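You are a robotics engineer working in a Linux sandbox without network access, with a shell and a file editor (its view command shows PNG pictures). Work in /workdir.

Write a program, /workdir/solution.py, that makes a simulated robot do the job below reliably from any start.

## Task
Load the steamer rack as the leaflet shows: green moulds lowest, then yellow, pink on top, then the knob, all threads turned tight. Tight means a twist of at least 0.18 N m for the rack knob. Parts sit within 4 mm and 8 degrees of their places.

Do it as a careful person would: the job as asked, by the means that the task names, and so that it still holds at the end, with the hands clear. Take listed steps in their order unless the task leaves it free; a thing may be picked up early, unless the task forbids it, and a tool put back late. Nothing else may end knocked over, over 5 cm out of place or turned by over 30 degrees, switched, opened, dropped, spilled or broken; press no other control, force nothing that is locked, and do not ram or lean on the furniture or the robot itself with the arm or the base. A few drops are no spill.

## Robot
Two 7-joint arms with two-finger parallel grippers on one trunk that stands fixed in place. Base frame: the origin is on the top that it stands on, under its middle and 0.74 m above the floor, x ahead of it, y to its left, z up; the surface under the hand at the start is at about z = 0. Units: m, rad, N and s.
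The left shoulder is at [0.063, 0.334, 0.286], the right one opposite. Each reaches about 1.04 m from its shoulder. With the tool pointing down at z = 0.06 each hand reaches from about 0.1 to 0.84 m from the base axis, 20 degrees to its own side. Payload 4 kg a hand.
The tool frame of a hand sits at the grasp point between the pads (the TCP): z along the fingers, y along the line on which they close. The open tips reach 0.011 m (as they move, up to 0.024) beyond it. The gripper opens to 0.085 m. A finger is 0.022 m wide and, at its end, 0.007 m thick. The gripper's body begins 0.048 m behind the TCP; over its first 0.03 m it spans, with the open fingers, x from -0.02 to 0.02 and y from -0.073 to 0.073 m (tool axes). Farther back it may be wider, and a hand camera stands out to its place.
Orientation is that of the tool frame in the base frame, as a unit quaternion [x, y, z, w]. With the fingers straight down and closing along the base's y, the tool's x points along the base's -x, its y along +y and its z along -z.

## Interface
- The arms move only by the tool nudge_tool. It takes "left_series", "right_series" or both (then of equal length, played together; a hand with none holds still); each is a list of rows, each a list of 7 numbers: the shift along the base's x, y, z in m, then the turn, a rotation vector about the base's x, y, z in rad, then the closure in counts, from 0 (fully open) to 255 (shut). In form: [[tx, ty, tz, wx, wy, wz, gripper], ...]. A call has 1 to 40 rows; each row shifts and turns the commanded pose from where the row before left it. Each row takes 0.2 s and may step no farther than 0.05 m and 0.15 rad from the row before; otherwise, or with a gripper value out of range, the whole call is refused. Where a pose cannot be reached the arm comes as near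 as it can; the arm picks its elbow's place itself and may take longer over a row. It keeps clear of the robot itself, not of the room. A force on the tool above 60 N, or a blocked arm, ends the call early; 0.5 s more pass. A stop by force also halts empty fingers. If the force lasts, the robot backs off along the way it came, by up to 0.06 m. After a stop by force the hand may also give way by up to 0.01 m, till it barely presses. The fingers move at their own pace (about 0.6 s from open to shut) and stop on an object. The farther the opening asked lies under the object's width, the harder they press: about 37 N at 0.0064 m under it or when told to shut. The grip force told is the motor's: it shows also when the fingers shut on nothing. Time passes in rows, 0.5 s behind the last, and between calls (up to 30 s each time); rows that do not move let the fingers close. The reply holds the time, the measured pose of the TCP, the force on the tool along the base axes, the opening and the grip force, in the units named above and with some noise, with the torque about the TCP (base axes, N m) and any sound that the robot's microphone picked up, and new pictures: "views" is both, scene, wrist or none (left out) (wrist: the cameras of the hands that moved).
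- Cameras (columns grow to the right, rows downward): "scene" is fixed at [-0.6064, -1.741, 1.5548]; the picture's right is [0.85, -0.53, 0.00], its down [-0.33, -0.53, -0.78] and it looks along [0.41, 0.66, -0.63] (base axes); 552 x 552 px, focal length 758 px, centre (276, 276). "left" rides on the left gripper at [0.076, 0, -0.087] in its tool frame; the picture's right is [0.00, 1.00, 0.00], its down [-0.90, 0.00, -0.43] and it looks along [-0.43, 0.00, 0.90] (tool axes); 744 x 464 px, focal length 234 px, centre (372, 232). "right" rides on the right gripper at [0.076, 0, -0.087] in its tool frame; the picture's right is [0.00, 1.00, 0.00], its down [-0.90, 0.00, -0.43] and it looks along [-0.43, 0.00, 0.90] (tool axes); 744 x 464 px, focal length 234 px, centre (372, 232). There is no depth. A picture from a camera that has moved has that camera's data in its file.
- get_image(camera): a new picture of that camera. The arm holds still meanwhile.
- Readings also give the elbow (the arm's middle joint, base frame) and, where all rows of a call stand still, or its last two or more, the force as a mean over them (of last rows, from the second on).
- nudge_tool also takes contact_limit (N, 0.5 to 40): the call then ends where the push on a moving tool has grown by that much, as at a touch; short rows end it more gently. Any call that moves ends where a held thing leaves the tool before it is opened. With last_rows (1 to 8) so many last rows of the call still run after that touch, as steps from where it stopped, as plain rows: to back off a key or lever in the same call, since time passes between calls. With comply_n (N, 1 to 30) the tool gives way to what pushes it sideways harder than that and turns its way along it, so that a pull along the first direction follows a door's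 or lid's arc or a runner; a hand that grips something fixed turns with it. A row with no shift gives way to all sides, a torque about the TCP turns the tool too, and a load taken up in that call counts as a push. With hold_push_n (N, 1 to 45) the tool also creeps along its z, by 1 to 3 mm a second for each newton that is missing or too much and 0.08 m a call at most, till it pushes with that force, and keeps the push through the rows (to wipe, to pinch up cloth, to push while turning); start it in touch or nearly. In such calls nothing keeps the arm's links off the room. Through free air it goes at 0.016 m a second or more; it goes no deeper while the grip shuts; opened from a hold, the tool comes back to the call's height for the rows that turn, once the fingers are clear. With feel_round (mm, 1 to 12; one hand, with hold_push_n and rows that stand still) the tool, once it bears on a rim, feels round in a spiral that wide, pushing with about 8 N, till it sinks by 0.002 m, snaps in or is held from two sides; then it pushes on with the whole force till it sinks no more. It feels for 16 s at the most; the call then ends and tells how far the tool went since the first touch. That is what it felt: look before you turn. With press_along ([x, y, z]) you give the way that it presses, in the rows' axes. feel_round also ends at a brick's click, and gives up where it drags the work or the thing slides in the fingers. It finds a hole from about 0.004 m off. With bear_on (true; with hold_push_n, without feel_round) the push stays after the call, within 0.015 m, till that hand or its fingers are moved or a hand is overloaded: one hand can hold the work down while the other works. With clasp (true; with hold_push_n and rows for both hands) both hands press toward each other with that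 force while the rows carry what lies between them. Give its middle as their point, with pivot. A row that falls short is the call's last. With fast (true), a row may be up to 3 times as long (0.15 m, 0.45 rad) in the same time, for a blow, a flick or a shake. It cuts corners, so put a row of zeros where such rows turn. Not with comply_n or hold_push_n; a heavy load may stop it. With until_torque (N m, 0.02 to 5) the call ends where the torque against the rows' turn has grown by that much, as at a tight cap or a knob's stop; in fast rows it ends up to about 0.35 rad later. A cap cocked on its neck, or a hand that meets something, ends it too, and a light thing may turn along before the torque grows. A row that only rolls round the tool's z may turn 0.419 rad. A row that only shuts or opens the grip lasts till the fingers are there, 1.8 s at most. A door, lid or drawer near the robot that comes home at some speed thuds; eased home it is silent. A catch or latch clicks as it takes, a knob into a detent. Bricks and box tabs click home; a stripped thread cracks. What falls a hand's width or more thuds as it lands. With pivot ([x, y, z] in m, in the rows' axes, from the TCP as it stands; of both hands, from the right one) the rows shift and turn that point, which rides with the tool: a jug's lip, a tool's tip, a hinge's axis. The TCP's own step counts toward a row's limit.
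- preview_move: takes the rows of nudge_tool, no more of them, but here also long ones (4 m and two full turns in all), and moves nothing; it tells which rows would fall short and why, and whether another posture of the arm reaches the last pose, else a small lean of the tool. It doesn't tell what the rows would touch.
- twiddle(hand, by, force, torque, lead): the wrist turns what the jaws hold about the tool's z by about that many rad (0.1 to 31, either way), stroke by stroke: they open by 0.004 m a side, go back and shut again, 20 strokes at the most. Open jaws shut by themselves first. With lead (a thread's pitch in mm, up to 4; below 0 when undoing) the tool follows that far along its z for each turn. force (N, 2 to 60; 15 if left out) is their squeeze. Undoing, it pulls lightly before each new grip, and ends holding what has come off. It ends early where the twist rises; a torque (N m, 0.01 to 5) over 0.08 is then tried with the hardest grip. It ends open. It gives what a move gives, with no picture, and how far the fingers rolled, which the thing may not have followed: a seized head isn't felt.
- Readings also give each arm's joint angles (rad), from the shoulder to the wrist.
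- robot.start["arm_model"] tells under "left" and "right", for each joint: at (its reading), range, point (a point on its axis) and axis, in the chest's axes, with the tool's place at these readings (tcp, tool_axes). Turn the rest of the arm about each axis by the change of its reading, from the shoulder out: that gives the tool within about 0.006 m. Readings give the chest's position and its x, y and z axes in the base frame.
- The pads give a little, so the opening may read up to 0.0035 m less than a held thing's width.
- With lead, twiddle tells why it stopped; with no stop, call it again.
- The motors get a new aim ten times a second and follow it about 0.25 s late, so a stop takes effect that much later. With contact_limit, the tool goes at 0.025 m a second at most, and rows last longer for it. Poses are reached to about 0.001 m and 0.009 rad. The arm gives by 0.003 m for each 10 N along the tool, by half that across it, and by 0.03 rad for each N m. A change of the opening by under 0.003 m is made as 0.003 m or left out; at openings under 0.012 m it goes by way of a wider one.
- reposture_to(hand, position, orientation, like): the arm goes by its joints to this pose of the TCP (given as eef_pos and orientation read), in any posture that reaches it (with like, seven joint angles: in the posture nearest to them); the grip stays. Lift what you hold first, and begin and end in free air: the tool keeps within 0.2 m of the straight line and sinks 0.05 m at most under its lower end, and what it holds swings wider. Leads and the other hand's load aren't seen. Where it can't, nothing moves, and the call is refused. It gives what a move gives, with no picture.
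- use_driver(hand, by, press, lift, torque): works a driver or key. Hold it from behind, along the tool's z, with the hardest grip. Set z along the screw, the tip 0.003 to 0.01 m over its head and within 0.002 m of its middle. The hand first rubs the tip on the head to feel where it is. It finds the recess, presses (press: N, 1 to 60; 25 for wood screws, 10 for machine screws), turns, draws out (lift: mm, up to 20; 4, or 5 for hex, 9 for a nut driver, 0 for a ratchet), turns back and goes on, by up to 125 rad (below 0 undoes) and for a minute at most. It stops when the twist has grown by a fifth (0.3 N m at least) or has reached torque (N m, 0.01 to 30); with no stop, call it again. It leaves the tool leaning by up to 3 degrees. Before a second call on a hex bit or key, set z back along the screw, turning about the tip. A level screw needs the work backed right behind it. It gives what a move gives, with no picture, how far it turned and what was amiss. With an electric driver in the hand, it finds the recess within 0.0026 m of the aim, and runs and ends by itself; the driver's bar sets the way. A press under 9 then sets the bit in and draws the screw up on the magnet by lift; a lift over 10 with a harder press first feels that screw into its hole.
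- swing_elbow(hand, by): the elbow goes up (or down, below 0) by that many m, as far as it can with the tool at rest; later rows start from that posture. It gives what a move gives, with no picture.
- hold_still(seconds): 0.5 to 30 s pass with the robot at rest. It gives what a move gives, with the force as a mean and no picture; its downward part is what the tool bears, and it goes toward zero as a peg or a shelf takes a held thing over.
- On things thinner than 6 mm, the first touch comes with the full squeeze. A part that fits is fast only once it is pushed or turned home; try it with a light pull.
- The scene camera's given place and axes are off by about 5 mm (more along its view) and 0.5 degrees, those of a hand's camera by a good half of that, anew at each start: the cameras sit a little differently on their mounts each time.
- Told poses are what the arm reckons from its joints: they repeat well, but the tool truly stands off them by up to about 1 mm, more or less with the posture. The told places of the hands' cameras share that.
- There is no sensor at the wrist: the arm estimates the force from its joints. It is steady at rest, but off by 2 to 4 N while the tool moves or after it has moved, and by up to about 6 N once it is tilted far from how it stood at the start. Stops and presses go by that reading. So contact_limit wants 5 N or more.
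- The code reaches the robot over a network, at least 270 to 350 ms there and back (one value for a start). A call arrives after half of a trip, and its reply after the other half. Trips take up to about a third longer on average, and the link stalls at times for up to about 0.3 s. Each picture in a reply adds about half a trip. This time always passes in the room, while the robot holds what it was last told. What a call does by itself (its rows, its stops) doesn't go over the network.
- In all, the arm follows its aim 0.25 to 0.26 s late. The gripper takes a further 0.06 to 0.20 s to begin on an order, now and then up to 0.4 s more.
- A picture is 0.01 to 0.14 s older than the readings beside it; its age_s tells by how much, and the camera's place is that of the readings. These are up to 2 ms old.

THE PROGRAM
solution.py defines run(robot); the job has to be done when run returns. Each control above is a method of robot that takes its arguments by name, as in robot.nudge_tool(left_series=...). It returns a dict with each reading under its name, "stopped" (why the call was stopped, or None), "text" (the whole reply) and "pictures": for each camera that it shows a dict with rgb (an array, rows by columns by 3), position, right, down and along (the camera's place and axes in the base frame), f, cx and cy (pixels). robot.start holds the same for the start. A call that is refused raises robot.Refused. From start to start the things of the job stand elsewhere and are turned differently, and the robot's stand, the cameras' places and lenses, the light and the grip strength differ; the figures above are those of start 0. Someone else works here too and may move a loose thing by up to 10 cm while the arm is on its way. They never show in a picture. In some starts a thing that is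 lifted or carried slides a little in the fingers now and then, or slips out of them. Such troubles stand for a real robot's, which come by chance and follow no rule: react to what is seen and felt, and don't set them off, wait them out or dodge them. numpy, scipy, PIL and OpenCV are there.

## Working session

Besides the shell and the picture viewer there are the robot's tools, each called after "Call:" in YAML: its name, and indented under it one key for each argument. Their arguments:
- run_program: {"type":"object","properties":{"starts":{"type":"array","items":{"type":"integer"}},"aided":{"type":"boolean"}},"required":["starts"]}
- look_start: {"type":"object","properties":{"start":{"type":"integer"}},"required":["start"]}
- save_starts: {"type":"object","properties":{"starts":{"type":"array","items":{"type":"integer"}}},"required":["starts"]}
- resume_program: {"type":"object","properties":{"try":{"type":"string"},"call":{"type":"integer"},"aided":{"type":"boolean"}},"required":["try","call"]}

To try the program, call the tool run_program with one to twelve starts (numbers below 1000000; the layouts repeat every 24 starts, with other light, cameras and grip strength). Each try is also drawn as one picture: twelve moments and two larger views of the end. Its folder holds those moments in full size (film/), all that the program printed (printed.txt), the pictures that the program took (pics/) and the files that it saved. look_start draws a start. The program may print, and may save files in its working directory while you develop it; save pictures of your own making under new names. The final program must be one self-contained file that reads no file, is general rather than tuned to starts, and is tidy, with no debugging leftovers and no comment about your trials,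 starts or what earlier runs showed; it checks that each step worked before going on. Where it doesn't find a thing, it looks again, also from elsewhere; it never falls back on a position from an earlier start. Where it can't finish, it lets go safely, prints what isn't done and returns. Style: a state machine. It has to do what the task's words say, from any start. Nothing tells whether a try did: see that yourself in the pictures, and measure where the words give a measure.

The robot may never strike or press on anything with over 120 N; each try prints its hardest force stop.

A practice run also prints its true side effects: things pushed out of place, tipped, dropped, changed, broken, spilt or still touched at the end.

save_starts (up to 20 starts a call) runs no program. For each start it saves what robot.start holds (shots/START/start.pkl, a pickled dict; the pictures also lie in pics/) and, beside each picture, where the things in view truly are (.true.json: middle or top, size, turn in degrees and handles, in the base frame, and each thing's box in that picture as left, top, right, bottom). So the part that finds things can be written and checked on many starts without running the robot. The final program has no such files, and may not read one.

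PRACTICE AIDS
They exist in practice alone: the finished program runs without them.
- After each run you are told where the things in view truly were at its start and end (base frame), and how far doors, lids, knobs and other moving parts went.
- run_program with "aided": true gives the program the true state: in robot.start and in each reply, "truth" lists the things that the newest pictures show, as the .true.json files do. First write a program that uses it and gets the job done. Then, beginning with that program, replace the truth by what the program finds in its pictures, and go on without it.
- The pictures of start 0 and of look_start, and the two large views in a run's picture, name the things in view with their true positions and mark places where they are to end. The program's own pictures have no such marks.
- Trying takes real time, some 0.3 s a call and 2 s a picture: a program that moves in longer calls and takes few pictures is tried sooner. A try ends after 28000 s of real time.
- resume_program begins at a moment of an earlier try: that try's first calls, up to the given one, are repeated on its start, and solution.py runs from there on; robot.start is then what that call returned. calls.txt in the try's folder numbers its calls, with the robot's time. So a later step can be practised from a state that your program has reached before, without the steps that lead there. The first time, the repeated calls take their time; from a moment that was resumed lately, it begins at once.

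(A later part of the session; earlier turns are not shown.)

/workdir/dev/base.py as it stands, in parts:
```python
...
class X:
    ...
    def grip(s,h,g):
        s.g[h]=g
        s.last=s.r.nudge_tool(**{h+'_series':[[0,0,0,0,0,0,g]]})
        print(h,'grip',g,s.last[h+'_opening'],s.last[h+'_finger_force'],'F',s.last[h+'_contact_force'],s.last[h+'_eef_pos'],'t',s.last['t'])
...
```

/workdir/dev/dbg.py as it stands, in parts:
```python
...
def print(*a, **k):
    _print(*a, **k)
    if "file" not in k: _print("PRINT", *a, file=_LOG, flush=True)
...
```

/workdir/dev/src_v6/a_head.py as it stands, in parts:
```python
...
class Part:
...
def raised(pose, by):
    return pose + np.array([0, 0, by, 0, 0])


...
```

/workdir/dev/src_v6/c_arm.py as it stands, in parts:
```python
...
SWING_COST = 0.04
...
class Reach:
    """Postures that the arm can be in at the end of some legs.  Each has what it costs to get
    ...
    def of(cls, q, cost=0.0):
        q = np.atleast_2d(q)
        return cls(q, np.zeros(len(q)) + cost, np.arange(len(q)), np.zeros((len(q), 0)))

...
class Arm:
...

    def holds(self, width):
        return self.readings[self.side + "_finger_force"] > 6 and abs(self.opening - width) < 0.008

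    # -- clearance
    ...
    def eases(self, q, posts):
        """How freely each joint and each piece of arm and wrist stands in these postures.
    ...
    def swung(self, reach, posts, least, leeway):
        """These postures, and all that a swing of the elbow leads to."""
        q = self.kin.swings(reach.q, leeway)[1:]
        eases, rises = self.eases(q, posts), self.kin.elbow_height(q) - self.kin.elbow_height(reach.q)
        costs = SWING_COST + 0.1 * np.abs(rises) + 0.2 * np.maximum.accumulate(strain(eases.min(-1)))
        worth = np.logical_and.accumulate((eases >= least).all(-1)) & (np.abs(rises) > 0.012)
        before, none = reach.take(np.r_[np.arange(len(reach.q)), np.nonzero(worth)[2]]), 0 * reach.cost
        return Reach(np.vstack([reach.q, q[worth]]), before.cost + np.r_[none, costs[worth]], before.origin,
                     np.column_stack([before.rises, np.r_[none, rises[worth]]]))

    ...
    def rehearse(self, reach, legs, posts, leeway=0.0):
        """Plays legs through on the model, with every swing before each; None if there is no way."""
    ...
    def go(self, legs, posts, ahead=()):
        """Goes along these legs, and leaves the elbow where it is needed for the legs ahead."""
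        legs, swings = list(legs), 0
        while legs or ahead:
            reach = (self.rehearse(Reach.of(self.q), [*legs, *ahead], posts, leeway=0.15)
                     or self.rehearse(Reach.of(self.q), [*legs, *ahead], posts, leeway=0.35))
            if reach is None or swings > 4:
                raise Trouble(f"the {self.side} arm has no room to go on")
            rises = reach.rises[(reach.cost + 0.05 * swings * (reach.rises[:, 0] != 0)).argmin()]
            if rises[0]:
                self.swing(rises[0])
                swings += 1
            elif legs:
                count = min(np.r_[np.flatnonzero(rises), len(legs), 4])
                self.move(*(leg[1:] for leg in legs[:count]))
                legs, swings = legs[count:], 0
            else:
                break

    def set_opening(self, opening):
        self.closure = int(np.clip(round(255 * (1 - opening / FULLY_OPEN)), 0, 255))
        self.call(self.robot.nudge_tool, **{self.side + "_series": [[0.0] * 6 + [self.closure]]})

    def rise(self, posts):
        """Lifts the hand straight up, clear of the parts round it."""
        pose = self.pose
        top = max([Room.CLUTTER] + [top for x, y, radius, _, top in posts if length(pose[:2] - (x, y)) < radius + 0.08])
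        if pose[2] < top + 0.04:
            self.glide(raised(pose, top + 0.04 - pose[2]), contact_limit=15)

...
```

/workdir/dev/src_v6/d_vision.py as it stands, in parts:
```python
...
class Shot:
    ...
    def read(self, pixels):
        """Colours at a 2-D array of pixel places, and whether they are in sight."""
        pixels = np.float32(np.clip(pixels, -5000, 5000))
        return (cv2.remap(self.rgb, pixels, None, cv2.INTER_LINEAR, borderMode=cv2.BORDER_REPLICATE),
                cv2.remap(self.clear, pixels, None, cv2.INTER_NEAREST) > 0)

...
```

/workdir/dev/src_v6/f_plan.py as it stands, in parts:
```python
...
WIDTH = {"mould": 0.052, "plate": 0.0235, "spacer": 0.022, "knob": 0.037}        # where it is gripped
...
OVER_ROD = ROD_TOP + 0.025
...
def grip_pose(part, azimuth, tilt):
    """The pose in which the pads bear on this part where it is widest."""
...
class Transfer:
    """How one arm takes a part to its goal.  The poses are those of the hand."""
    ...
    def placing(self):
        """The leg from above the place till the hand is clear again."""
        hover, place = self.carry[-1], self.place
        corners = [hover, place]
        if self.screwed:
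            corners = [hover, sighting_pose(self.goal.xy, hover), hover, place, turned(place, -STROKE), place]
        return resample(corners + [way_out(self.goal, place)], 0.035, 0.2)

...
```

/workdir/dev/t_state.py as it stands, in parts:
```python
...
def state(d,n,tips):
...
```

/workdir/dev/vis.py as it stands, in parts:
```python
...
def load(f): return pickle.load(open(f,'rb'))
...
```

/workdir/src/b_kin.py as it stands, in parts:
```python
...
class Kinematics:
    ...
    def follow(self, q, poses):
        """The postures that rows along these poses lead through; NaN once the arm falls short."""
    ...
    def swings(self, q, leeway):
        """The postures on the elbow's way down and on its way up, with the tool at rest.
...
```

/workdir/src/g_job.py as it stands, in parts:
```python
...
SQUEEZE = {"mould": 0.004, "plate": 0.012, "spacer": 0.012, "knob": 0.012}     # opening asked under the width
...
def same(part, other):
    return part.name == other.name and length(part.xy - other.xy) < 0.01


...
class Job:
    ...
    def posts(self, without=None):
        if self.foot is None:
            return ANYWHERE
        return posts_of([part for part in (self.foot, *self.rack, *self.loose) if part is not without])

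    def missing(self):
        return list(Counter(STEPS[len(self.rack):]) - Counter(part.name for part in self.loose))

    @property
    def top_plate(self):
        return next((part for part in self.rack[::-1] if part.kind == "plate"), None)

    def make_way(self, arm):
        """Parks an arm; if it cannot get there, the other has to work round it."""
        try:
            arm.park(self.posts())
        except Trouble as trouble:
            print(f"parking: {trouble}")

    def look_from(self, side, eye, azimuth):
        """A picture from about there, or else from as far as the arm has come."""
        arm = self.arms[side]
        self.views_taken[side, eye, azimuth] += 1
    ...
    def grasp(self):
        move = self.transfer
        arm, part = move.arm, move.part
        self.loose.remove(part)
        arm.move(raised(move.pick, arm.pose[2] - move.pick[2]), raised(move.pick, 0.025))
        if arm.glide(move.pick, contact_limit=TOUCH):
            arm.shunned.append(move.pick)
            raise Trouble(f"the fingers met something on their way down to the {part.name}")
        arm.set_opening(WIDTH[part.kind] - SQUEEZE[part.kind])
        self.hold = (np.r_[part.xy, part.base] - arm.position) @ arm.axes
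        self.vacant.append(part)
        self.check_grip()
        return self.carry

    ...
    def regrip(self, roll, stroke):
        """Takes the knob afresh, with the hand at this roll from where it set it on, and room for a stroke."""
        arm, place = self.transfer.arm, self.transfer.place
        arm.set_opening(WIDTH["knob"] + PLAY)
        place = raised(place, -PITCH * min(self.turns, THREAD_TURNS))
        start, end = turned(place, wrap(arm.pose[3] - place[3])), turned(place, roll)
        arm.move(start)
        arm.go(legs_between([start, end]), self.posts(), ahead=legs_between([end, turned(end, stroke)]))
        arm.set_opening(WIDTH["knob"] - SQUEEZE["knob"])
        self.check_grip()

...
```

```bash
cd /workdir; cat dev/t_state.py; sed -n 595,625p runs/036_start78/log.txt | cut -c1-230
```

```text
exec(open('/workdir/dev/sim.py').read().rsplit("if __name__",1)[0])
def state(d,n,tips):
    k=int(d.split('start')[-1]); sim=Sim(k); job=Job(sim); v=pickle.load(open(f'/workdir/runs/{d}/s{n:03d}.pkl','rb'))
    r=job.arms['left'].readings; r.update(v['readings'])
    for s,a in job.arms.items():
        a.aim=a.position,a.axes; sim.q[s]=a.q; sim.aim[s]=a.aim
    job.loose=[Part(*a) for a in v['loose']]; job.rack=[Part(*a) for a in v['rack']]; job.foot=Part('foot',v['foot'])
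    all_=layout(k%24); job.room.fit_round(all_)
    job.vacant=[p for p in all_ if p.kind!='foot' and not any(length(p.xy-q.xy)<.01 for q in job.loose) and p.name in [q.name for q in job.rack]]
    for p in job.loose:
        if p.kind!='plate' and p.yaw: p.tip=math.pi/2
    job.loose+=tips
    return job
def diagnose(job,t):
    posts=job.posts(t); goals=[replace(s,tip=0.0 if s.lying else math.pi/2) for s in job.stops(t)]
    for arm in job.arms.values():
        for az in (t.yaw+math.pi,t.yaw):
            picks=grips(t,[az],np.radians(np.arange(-30,51,10)))
            looks=np.array([look_pose(t,p) for p in picks])
            print('  ',arm.side,round(math.degrees(az)),'hand',(arm.hand_gap(picks,WIDTH[t.kind]+PLAY,posts)*1000).round(),'ease',grip_ease(arm,t,picks,posts).round(1),'look',arm.standing_ease(looks,posts).round(1),(arm.hand_gap(looks,WIDTH[t.kind]+PLAY,posts)*1000).round())
        aims=list(islice(transfer_aims(arm,t,goals,posts,40),8)); print('  aims',len(aims),[round(math.degrees(a.pose[4])) for a in aims], 'way', bool(aims and arm.way_to(aims,job.posts(),100)))
if __name__=='__main__':
    t=Part('mould',np.array([.3066,-.2406]),.002,-math.pi/2,'green',math.pi/2); job=state('035_start20',29,[t]); diagnose(job,t)
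    t=Part('mould',np.array([.1311,-.2534]),.002,-math.pi/4,'green',math.pi/2); job=state('035_start4',31,[t]); diagnose(job,t)
  fit plate n1 -> [0.1893 0.0048] base 0.0800 yaw 53.9 d [0.1 0.6 0. ] match [0.84]
  fit plate n1 -> [0.189  0.0047] base 0.0800 yaw 39.6 d [-0.3 -0.1  0. ] match [0.8]
  disc plate (array([-0.2,  0.4]), 0.2)
== choose (rack 10)
  plan left plate [0.2065 0.3677] -> [0.1891 0.0053] az -45->-125 tilt 38 cost 3.67 legs 7 cpu 3.1
== approach (rack 10)
  #289 t752.8 l 1 {} pos [0.1956 0.01   0.2113] F [0.7, -0.7, -1.5] M [-0.05, 0.29, -0.11] open 0.038 grip 0.0 q [-1.9  -0.41 -2.21  2.11 -0.94  1.34  2.56] stop None 
  #290 t757.6 l 18 {} pos [0.3169 0.0759 0.2166] F [0.0, 3.0, -1.9] M [-0.56, 0.1, -0.1] open 0.038 grip 0.0 q [-1.44 -0.53 -1.73  1.92 -0.6   1.16  0.97] stop None 
  #291 t759.7 l other {'by': 0.040671603733171136} pos [0.317  0.0762 0.2161] F [-0.3, 2.4, -1.6] M [-0.49, 0.04, -0.15] open 0.038 grip 0.1 q [-1.67 -0.32 -2.18  1.93 -0.33  1.01  0.68] stop None 
  #292 t764.0 l 16 {} pos [0.3626 0.2056 0.2164] F [0.4, 0.9, 0.7] M [-0.21, 0.1, -0.09] open 0.038 grip 0.1 q [-1.8  -0.42 -1.79  1.98 -0.45  1.11 -0.09] stop None 
  #293 t765.6 l other {'by': 0.01926006820425696} pos [0.3627 0.205  0.2164] F [0.2, 1.2, 0.5] M [-0.31, 0.06, -0.1] open 0.038 grip 0.0 q [-1.91 -0.31 -2.01  1.98 -0.32  1.05 -0.25] stop None 
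  #294 t771.9 l 26 {} pos [0.2117 0.363  0.086 ] F [0.3, 1.5, -2.2] M [-0.07, 0.2, 0.16] open 0.038 grip 0.1 q [-2.01 -1.13 -1.74  2.3  -0.6   1.08 -1.61] stop None 
  #295 shot s044 left
    truth near rack: [('yelmo', [0.225, 0.033, 0.082], -60.0, 0), ('yelmo', [0.146, 0.02, 0.082], -60.0, 0), ('racsp', [0.19, 0.005, 0.067], -148.0, 0), ('stepl', [0.191, 0.004, 0.09], -51.0, 0)]
  fit plate n1 -> [0.2068 0.3672] base 0.0030 yaw 0.7 d [ 0.2 -0.1 -1. ] match [0.98]
  fit plate n1 -> [0.2069 0.3672] base 0.0035 yaw 0.1 d [ 0.1 -0.   0.5] match [0.94]
  fit plate n4 -> [0.2068 0.3674] base 0.0044 yaw 0.1 d [-0.1  0.2  1. ] match [0.91]
  fit plate n1 -> [0.2069 0.3672] base 0.0040 yaw 0.1 d [ 0.1 -0.2  0. ] match [0.97]
== grasp (rack 10)
  #296 t774.4 l 2 {} pos [0.2126 0.3623 0.0603] F [0.0, 2.1, -0.8] M [-0.29, 0.08, 0.16] open 0.038 grip 0.0 q [-2.04 -1.18 -1.8   2.3  -0.67  1.04 -1.6 ] stop None 
  #297 t776.3 l 2 {'contact_limit': 8} pos [0.2132 0.362  0.0352] F [-1.8, 2.2, 0.3] M [-0.32, -0.17, 0.16] open 0.038 grip 0.1 q [-2.06 -1.23 -1.87  2.31 -0.75  1.01 -1.58] stop None 
  #298 t777.7 l 1 {} pos [0.2131 0.3619 0.0353] F [-1.3, 2.0, 0.3] M [-0.31, -0.17, 0.16] open 0.0236 grip 43.0 q [-2.06 -1.23 -1.87  2.31 -0.75  1.   -1.58] stop None 
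== carry (rack 10)
  #299 t779.2 l 3 {} pos [0.2127 0.3622 0.0459] F [-2.4, 1.6, -0.5] M [-0.32, -0.24, -0.07] open 0.0236 grip 43.2 q [-2.05 -1.2  -1.85  2.31 -0.72  1.01 -1.59] stop None 
  #300 t780.6 l 3 {} pos [0.2123 0.362  0.1013] F [-1.2, 1.0, -0.6] M [-0.27, -0.07, -0.08] open 0.0236 grip 42.8 q [-1.99 -1.11 -1.69  2.29 -0.55  1.12 -1.61] stop None 
  #301 t782.9 l 7 {} pos [0.2728 0.2739 0.1877] F [-1.2, 0.9, -2.1] M [-0.16, 0.08, -0.1] open 0.0236 grip 42.7 q [-1.59 -0.99 -1.57  2.03 -0.35  1.33 -1.66] stop None 
  #302 t785.7 l other {'by': 0.1436530562326841} pos [0.2736 0.2744 0.1882] F [-1.1, 0.8, -1.7] M [-0.15, 0.0, -0.06] open 0.0236 grip 43.2 q [-1.92 -0.5  -2.35  2.04  0.13  1.22 -2.38] stop None 
  #303 t789.8 l 16 {} pos [ 0.1849 -0.0004  0.2181] F [-1.3, 0.2, -3.1] M [-0.09, -0.08, -0.08] open 0.0236 grip 42.6 q [-1.29 -0.63 -2.56  1.59  0.17  1.45 -2.3 ] stop None 
!!  carry Trouble('the left arm has no room to go on')
PRINT carry: the left arm has no room to go on
== recover (rack 10)
```

```bash
cd /workdir; cat > dev/t_78.py <<'E'
exec(open('/workdir/dev/t_state.py').read().rsplit("if __name__",1)[0])
job=state('036_start78',44,[]); arm=job.arms['left']
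v=pickle.load(open('runs/036_start78/s044.pkl','rb')); part=Part(*v['move']['part']); job.loose=[p for p in job.loose if not same(p,part)]; goal=Part(*v['move']['goal'])
place=grip_pose(goal,math.radians(-125),math.radians(38)); hover=raised(place,OVER_ROD-goal.base); print(hover)
T=Transfer(arm,part,goal,v['move']['pick'],np.array([hover,hover]),place); leg=T.placing(); posts=job.posts()
for q in ([-1.29,-0.63,-2.56,1.59,0.17,1.45,-2.3],[-1.41,-0.68,-2.58,1.48,0.08,1.58,-2.43]):
    q=np.array(q); print(arm.kin.high, arm.eases(q[None],posts).round(2))
    tr=arm.kin.follow(q[None],leg); print(tr[:,0].round(2)); print(arm.eases(tr,posts)[:,0].round(1))
    sw=arm.kin.swings(q[None],.35)[:,:,0]; print(sw[:,0].round(2)[:8]); print(arm.eases(sw,posts).min(-1).round(2).T)
    break
E
OMP_NUM_THREADS=1 python3 dev/t_78.py
```

```text
[ 0.185 -0.001  0.219 -2.182  0.663]
[3.054 2.199 3.054 2.531 3.054 2.042 3.054] [[ 6.18  5.4   1.1   3.28 10.66  1.49  2.14  0.2   2.3   1.12  1.6   1.6   0.12 -0.05  0.45  1.6   1.6   1.6   1.6   1.6   1.6   1.6 ]]
[[-1.29 -0.63 -2.56  1.59  0.17  1.45 -2.31]
 [-1.29 -0.68 -2.57  1.62  0.15  1.38 -2.32]
 [-1.3  -0.72 -2.58  1.65  0.13  1.31 -2.34]
 [-1.29 -0.68 -2.57  1.62  0.15  1.37 -2.32]
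 [-1.29 -0.63 -2.56  1.59  0.17  1.45 -2.31]]
[[ 6.2  5.4  1.1  3.3 10.7  1.5  2.1  0.2  2.3  1.1  1.6  1.6  0.1 -0.1  0.4  1.6  1.6  1.6  1.6  1.6  1.6  1.6]
 [ 6.2  5.2  1.1  3.2 10.7  1.8  2.   0.2  2.3  1.1  1.6  1.6 -0.3 -0.2  0.2  1.6  1.6  1.6  1.6  1.6  1.6  1.6]
 [ 6.1  5.   1.   3.  10.8  2.1  2.   0.2  2.4  1.1  1.6  1.1 -0.8 -0.4  0.1  1.6  1.5  1.6  1.6  1.6  1.6  1.6]
 [ 6.2  5.2  1.1  3.1 10.7  1.8  2.   0.2  2.3  1.1  1.6  1.6 -0.4 -0.2  0.2  1.6  1.6  1.6  1.6  1.6  1.6  1.6]
 [ 6.2  5.4  1.1  3.3 10.7  1.5  2.1  0.2  2.3  1.1  1.6  1.6  0.1 -0.1  0.4  1.6  1.6  1.6  1.6  1.6  1.6  1.6]]
[[-1.29 -0.63 -2.56  1.59  0.17  1.45 -2.3 ]
 [-1.22 -0.66 -2.44  1.59  0.11  1.44 -2.23]
 [-1.16 -0.7  -2.32  1.58  0.05  1.44 -2.16]
 [-1.1  -0.74 -2.2   1.58 -0.02  1.44 -2.08]
 [-1.05 -0.79 -2.09  1.58 -0.09  1.45 -2.01]
 [-1.01 -0.84 -1.98  1.58 -0.16  1.47 -1.92]
 [-0.98 -0.9  -1.87  1.58 -0.23  1.49 -1.84]
 [-0.95 -0.97 -1.77  1.58 -0.3   1.51 -1.75]]
[[ -0.05  -0.54  -1.03  -1.53  -2.02  -2.5   -2.85  -2.29  -1.85  -1.55  -1.31  -1.13  -1.01  -0.94]
 [ -0.05   0.2  -10.   -10.   -10.   -10.   -10.   -10.   -10.   -10.   -10.   -10.   -10.   -10.  ]]
```

```bash
cd /workdir; python3 - <<'E'
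p='src/c_arm.py'; s=open(p).read()
s=s.replace('''    def holds(self, width):
        return self.readings[self.side + "_finger_force"] > 6 and abs(self.opening - width) < 0.008
''','''    @property
    def grip_force(self):
        return self.readings[self.side + "_finger_force"]

    def holds(self, width):
        return self.grip_force > 2 and abs(self.opening - width) < 0.008
''')
s=s.replace('''    def rise(self, posts):''','''    def grip(self, width, squeeze):
        """Shuts the fingers on a thing this wide, and a little further if they press only feebly."""
        self.set_opening(width - squeeze)
        if self.holds(width) and self.grip_force < 12:
            self.set_opening(width - squeeze - 0.004)

    def rise(self, posts):''')
s=s.replace('''            reach = (self.rehearse(Reach.of(self.q), [*legs, *ahead], posts, leeway=0.15)
                     or self.rehearse(Reach.of(self.q), [*legs, *ahead], posts, leeway=0.35))
''','''            tries = (self.rehearse(Reach.of(self.q), [*legs, *ahead], posts, leeway) for leeway in (0, 0.15, 0.35))
            reach = next(filter(None, tries), None)
''')
s=s.replace('''        costs = SWING_COST + 0.1 * np.abs(rises) + 0.2''','''        costs = SWING_COST * (1 + (np.abs(rises) < 0.02)) + 0.1 * np.abs(rises) + 0.2''')
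open(p,'w').write(s)
p='src/g_job.py'; s=open(p).read()
s=s.replace('arm.set_opening(WIDTH[part.kind] - SQUEEZE[part.kind])','arm.grip(WIDTH[part.kind], SQUEEZE[part.kind])')
s=s.replace('arm.set_opening(WIDTH["knob"] - SQUEEZE["knob"])','arm.grip(WIDTH["knob"], SQUEEZE["knob"])')
open(p,'w').write(s)
E
grep -n -B12 -A40 "held thing left" runs/036_start54/log.txt | cut -c1-200 | head -70; TMO=500 dev/par.sh /tmp/a.txt 6 54 0 2 21 23
```

```text
48-  #34 shot s007 left
49-    truth near rack: [('stefo', [0.19, 0.004, 0.081], 113.0, 0)]
50-  fit plate n1 -> [0.2067 0.2053] base 0.0031 yaw 1.2 d [-0.1  0.1 -0.9] match [0.73]
51-  fit plate n1 -> [0.2066 0.2051] base 0.0033 yaw 0.2 d [-0.1 -0.2  0.2] match [0.6]
52-  fit plate n4 -> [0.2064 0.2047] base 0.0040 yaw -0.1 d [-0.2 -0.4  0.7] match [0.76]
53-  fit plate n1 -> [0.2066 0.2047] base 0.0040 yaw -0.4 d [0.1 0.  0. ] match [0.64]
54-== grasp (rack 0)
55-  #35 t115.0 l 2 {} pos [0.2064 0.1979 0.0603] F [-0.6, -0.1, -0.2] M [-0.01, 0.02, 0.28] open 0.0396 grip 0.1 q [-1.65 -0.77 -2.57  2.16 -0.02  0.86 -2.5 ] stop None 
56-  #36 t116.8 l 2 {'contact_limit': 8} pos [0.2065 0.1982 0.0348] F [-0.4, -0.3, 0.7] M [0.03, 0.17, 0.29] open 0.0396 grip 0.1 q [-1.66 -0.84 -2.59  2.17 -0.06  0.79 -2.48] stop None 
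57-  #37 t118.2 l 1 {} pos [0.2065 0.1982 0.035 ] F [-0.6, -0.5, 0.9] M [-0.01, 0.09, 0.27] open 0.0229 grip 34.1 q [-1.66 -0.84 -2.59  2.17 -0.06  0.79 -2.48] stop None 
58-== carry (rack 0)
59-  #38 t119.7 l 3 {} pos [0.2067 0.1983 0.0456] F [-0.3, -0.9, -1.7] M [0.34, 0.0, 0.12] open 0.0229 grip 34.2 q [-1.65 -0.81 -2.57  2.17 -0.05  0.82 -2.48] stop None 
60:  #39 t120.9 l 3 {} pos [0.207  0.1975 0.1007] F [0.4, -0.6, 1.1] M [-0.02, 0.19, -0.13] open 0.0115 grip 0.1 q [-1.62 -0.66 -2.52  2.15  0.03  0.97 -2.5 ] stop stopped in row 3 (left hand): the he
61:!!  carry Trouble('the left hand did not arrive: stopped in row 3 (left hand): the held thing left the tool; the commanded pose is now the measured one')
62:PRINT carry: the left hand did not arrive: stopped in row 3 (left hand): the held thing left the tool; the commanded pose is now the measured one
63-== recover (rack 0)
64-  #40 t122.2 l 1 {} pos [0.2072 0.1975 0.1005] F [0.0, -0.4, 1.0] M [-0.05, 0.06, -0.1] open 0.0396 grip 0.1 q [-1.62 -0.66 -2.52  2.15  0.03  0.97 -2.5 ] stop None 
65-== search (rack 0)
66-  #41 shot s008 left
67-    truth near rack: [('stefo', [0.19, 0.004, 0.081], 113.0, 0)]
68-  fit plate n1 -> [0.2035 0.2047] base 0.0040 yaw -0.4 d [-0.6  0.3  0. ] match [0.67]
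69-  NOTICED [('foot', [0.188, 0.006]), ('plate', [0.348, 0.286]), ('green mould', [0.181, -0.185]), ('pink mould', [0.335, -0.162]), ('yellow mould', [0.258, -0.162]), ('knob', [0.35, 0.139]), ('gree
70-== choose (rack 0)
71-  plan left plate [0.2035 0.2047] -> [0.188  0.0057] az -105->-85 tilt 38 cost 1.93 legs 2 cpu 3.4
72-== approach (rack 0)
73-  #42 t127.7 l 1 {} pos [0.2072 0.1975 0.1005] F [0.0, -0.4, 1.0] M [-0.04, 0.06, -0.07] open 0.0396 grip 0.0 q [-1.62 -0.66 -2.52  2.15  0.03  0.97 -2.5 ] stop None 
74-  #43 t131.1 l 13 {} pos [0.202  0.1985 0.086 ] F [1.1, 0.1, 2.3] M [-0.23, 0.25, 0.35] open 0.0396 grip 0.0 q [-1.51 -0.67 -2.57  2.24  0.13  0.83 -2.49] stop None 
75-  #44 shot s009 left
76-    truth near rack: [('stefo', [0.19, 0.004, 0.081], 113.0, 0)]
77-  fit plate n1 -> [0.2039 0.2048] base 0.0039 yaw 1.5 d [-0.4 -0.2 -0.1] match [0.85]
78-  fit plate n1 -> [0.204  0.2048] base 0.0037 yaw -0.8 d [ 0.1 -0.  -0.2] match [0.67]
79-  fit plate n2 -> [0.204  0.2048] base 0.0035 yaw -0.6 d [-0.1 -0.  -0.1] match [0.66]
80-  fit plate n1 -> [0.204  0.2047] base 0.0035 yaw -0.8 d [ 0. -0.  0.] match [0.61]
81-  LOOSE plate [0.2043 0.2051] 0 0 -> (array([0.204 , 0.2047]), 0, -1)
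82-== grasp (rack 0)
83-  #45 t133.6 l 2 {} pos [0.2019 0.1973 0.0605] F [0.5, -1.8, 0.5] M [0.18, 0.01, 0.29] open 0.0396 grip 0.1 q [-1.52 -0.75 -2.58  2.24  0.09  0.75 -2.48] stop None 
84-  #46 t135.5 l 2 {'contact_limit': 8} pos [0.2018 0.198  0.035 ] F [1.1, -0.5, 1.0] M [-0.06, 0.15, 0.36] open 0.0396 grip 0.1 q [-1.52 -0.83 -2.58  2.24  0.02  0.68 -2.44] stop None 
85-  #47 t136.9 l 1 {} pos [0.2017 0.1978 0.0352] F [1.1, -0.7, 1.4] M [-0.08, 0.25, 0.4] open 0.0239 grip 33.9 q [-1.52 -0.83 -2.58  2.24  0.02  0.68 -2.44] stop None 
86-== carry (rack 0)
87-  #48 t138.3 l 3 {} pos [0.2017 0.1975 0.0454] F [-0.2, 0.4, -0.7] M [-0.21, -0.07, -0.11] open 0.0239 grip 33.2 q [-1.51 -0.8  -2.56  2.24  0.03  0.71 -2.43] stop None 
88-  #49 t139.7 l 3 {} pos [0.2015 0.1974 0.1024] F [0.2, -1.4, 0.0] M [0.07, 0.23, 0.23] open 0.0239 grip 34.3 q [-1.45 -0.64 -2.49  2.22  0.1   0.88 -2.44] stop None 
89-  #50 t143.4 l 14 {} pos [ 0.1885 -0.0022  0.2179] F [0.3, 0.2, -0.2] M [0.05, 0.26, 0.22] open 0.0239 grip 33.9 q [-1.53 -0.76 -2.48  1.37 -0.13  1.74 -2.61] stop None 
90-  #51 t145.1 l other {'by': 0.01847994340204739} pos [ 0.1887 -0.002   0.2187] F [-0.4, -0.3, 0.0] M [-0.03, 0.07, 0.13] open 0.0239 grip 33.5 q [-1.67 -0.71 -2.75  1.38 -0.01  1.72 -2.75] stop Non
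91-== align (rack 0)
92-  #52 shot s010 left
93-    truth near rack: [('stefo', [0.19, 0.004, 0.081], 113.0, 0), ('stepl', [0.188, 0.004, 0.198], -70.0, 0)]
94-  fit plate n1 -> [0.1872 0.0063] base 0.1868 yaw 18.8 d [-1.4  1.1 -0.2] match [0.82]
95-  fit plate n1 -> [0.1869 0.0059] base 0.1874 yaw 20.4 d [-0.2 -0.5  0.6] match [0.72]
96-  fit foot n1 -> [0.1883 0.006 ] base 0.0000 yaw -0.0 d [0.3 0.2 0. ] match [0.69]
97-  disc foot (array([0.3, 0.2]), -0.0)
98-  rod [0.1884 0.0057] [ 0.1 -0.3]
99-  #53 t146.7 l 1 {} pos [ 0.19   -0.0021  0.2184] F [0.2, 0.5, 0.1] M [-0.07, 0.13, 0.26] open 0.0239 grip 33.7 q [-1.66 -0.71 -2.73  1.38 -0.02  1.72 -2.74] stop None 
100-== seat (rack 0)
101-  #54 t148.3 l 1 {'contact_limit': 8} pos [ 0.19   -0.0017  0.1997] F [0.6, -0.7, -0.9] M [0.02, 0.12, 0.27] open 0.0239 grip 33.7 q [-1.62 -0.75 -2.65  1.4  -0.06  1.68 -2.7 ] stop None 
102-  #55 t154.5 l 7 {'contact_limit': 8} pos [ 0.19   -0.0023  0.0652] F [0.0, -0.1, 2.1] M [-0.14, 0.14, 0.19] open 0.0239 grip 34.0 q [-1.52 -1.01 -2.47  1.48 -0.28  1.44 -2.57] stop None 
0 cpu24 t357 sw15 survey0s pL1.5 mR1.3 mR0.7 mR0.6 sL1.0 pL1.0 mR0.8 mR0.3 mR0.6 sL0.7 pL0.5 mR0.4 mR0.4 mR0.3 kL0.4
2 cpu41 t423 sw27 survey0s pL1.8 mR0.4 mR1.0 mR0.5 sL2.0(16s) pL0.6 mR0.8 mR1.2 mR0.4 sL0.6 pL1.0 mR1.8 mR0.4 mR0.3 kL0.4
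6 cpu56 t474 sw29 survey0s pL2.3 mR0.4 mR0.8 mR0.9 sL2.6 pL2.5 mR0.5 mR0.3 mL~3.4(13s) mR0.3 sL1.2 pL1.5 mR0.6 mR0.4 mR0.3 kL0.4
21 cpu28 t353 sw17 survey0s pL0.7 mR2.7 mR1.0 mR0.7 sL1.4 pL0.8 mR0.6 mR0.7 mR0.4 sL0.7 pL1.2 mR0.4 mR0.3 mR0.4 kL0.3
23 cpu32 t365 sw14 survey0s pL0.9 mR0.4 mR0.4 mR0.4 sL1.3 pL0.9 mR0.3 mR0.2 mR0.2 sL3.3 pL2.7 mR1.6 mR0.3 mR0.3 kL1.8
54 cpu56 t452 sw24 survey0s pL2.3 mR0.4 mR0.8 mR0.9 sL2.6 pL2.5 mR0.5 mR0.3 mL~3.5(14s) mR0.3 sL2.6 pL2.8 mR0.6 mR0.4 mR0.3 kL1.9
```

```bash
cd /workdir; cat src/*.py dev/dbg.py > solution.py; cp src/*.py dev/src_v6/
```

```text
(no output)
```

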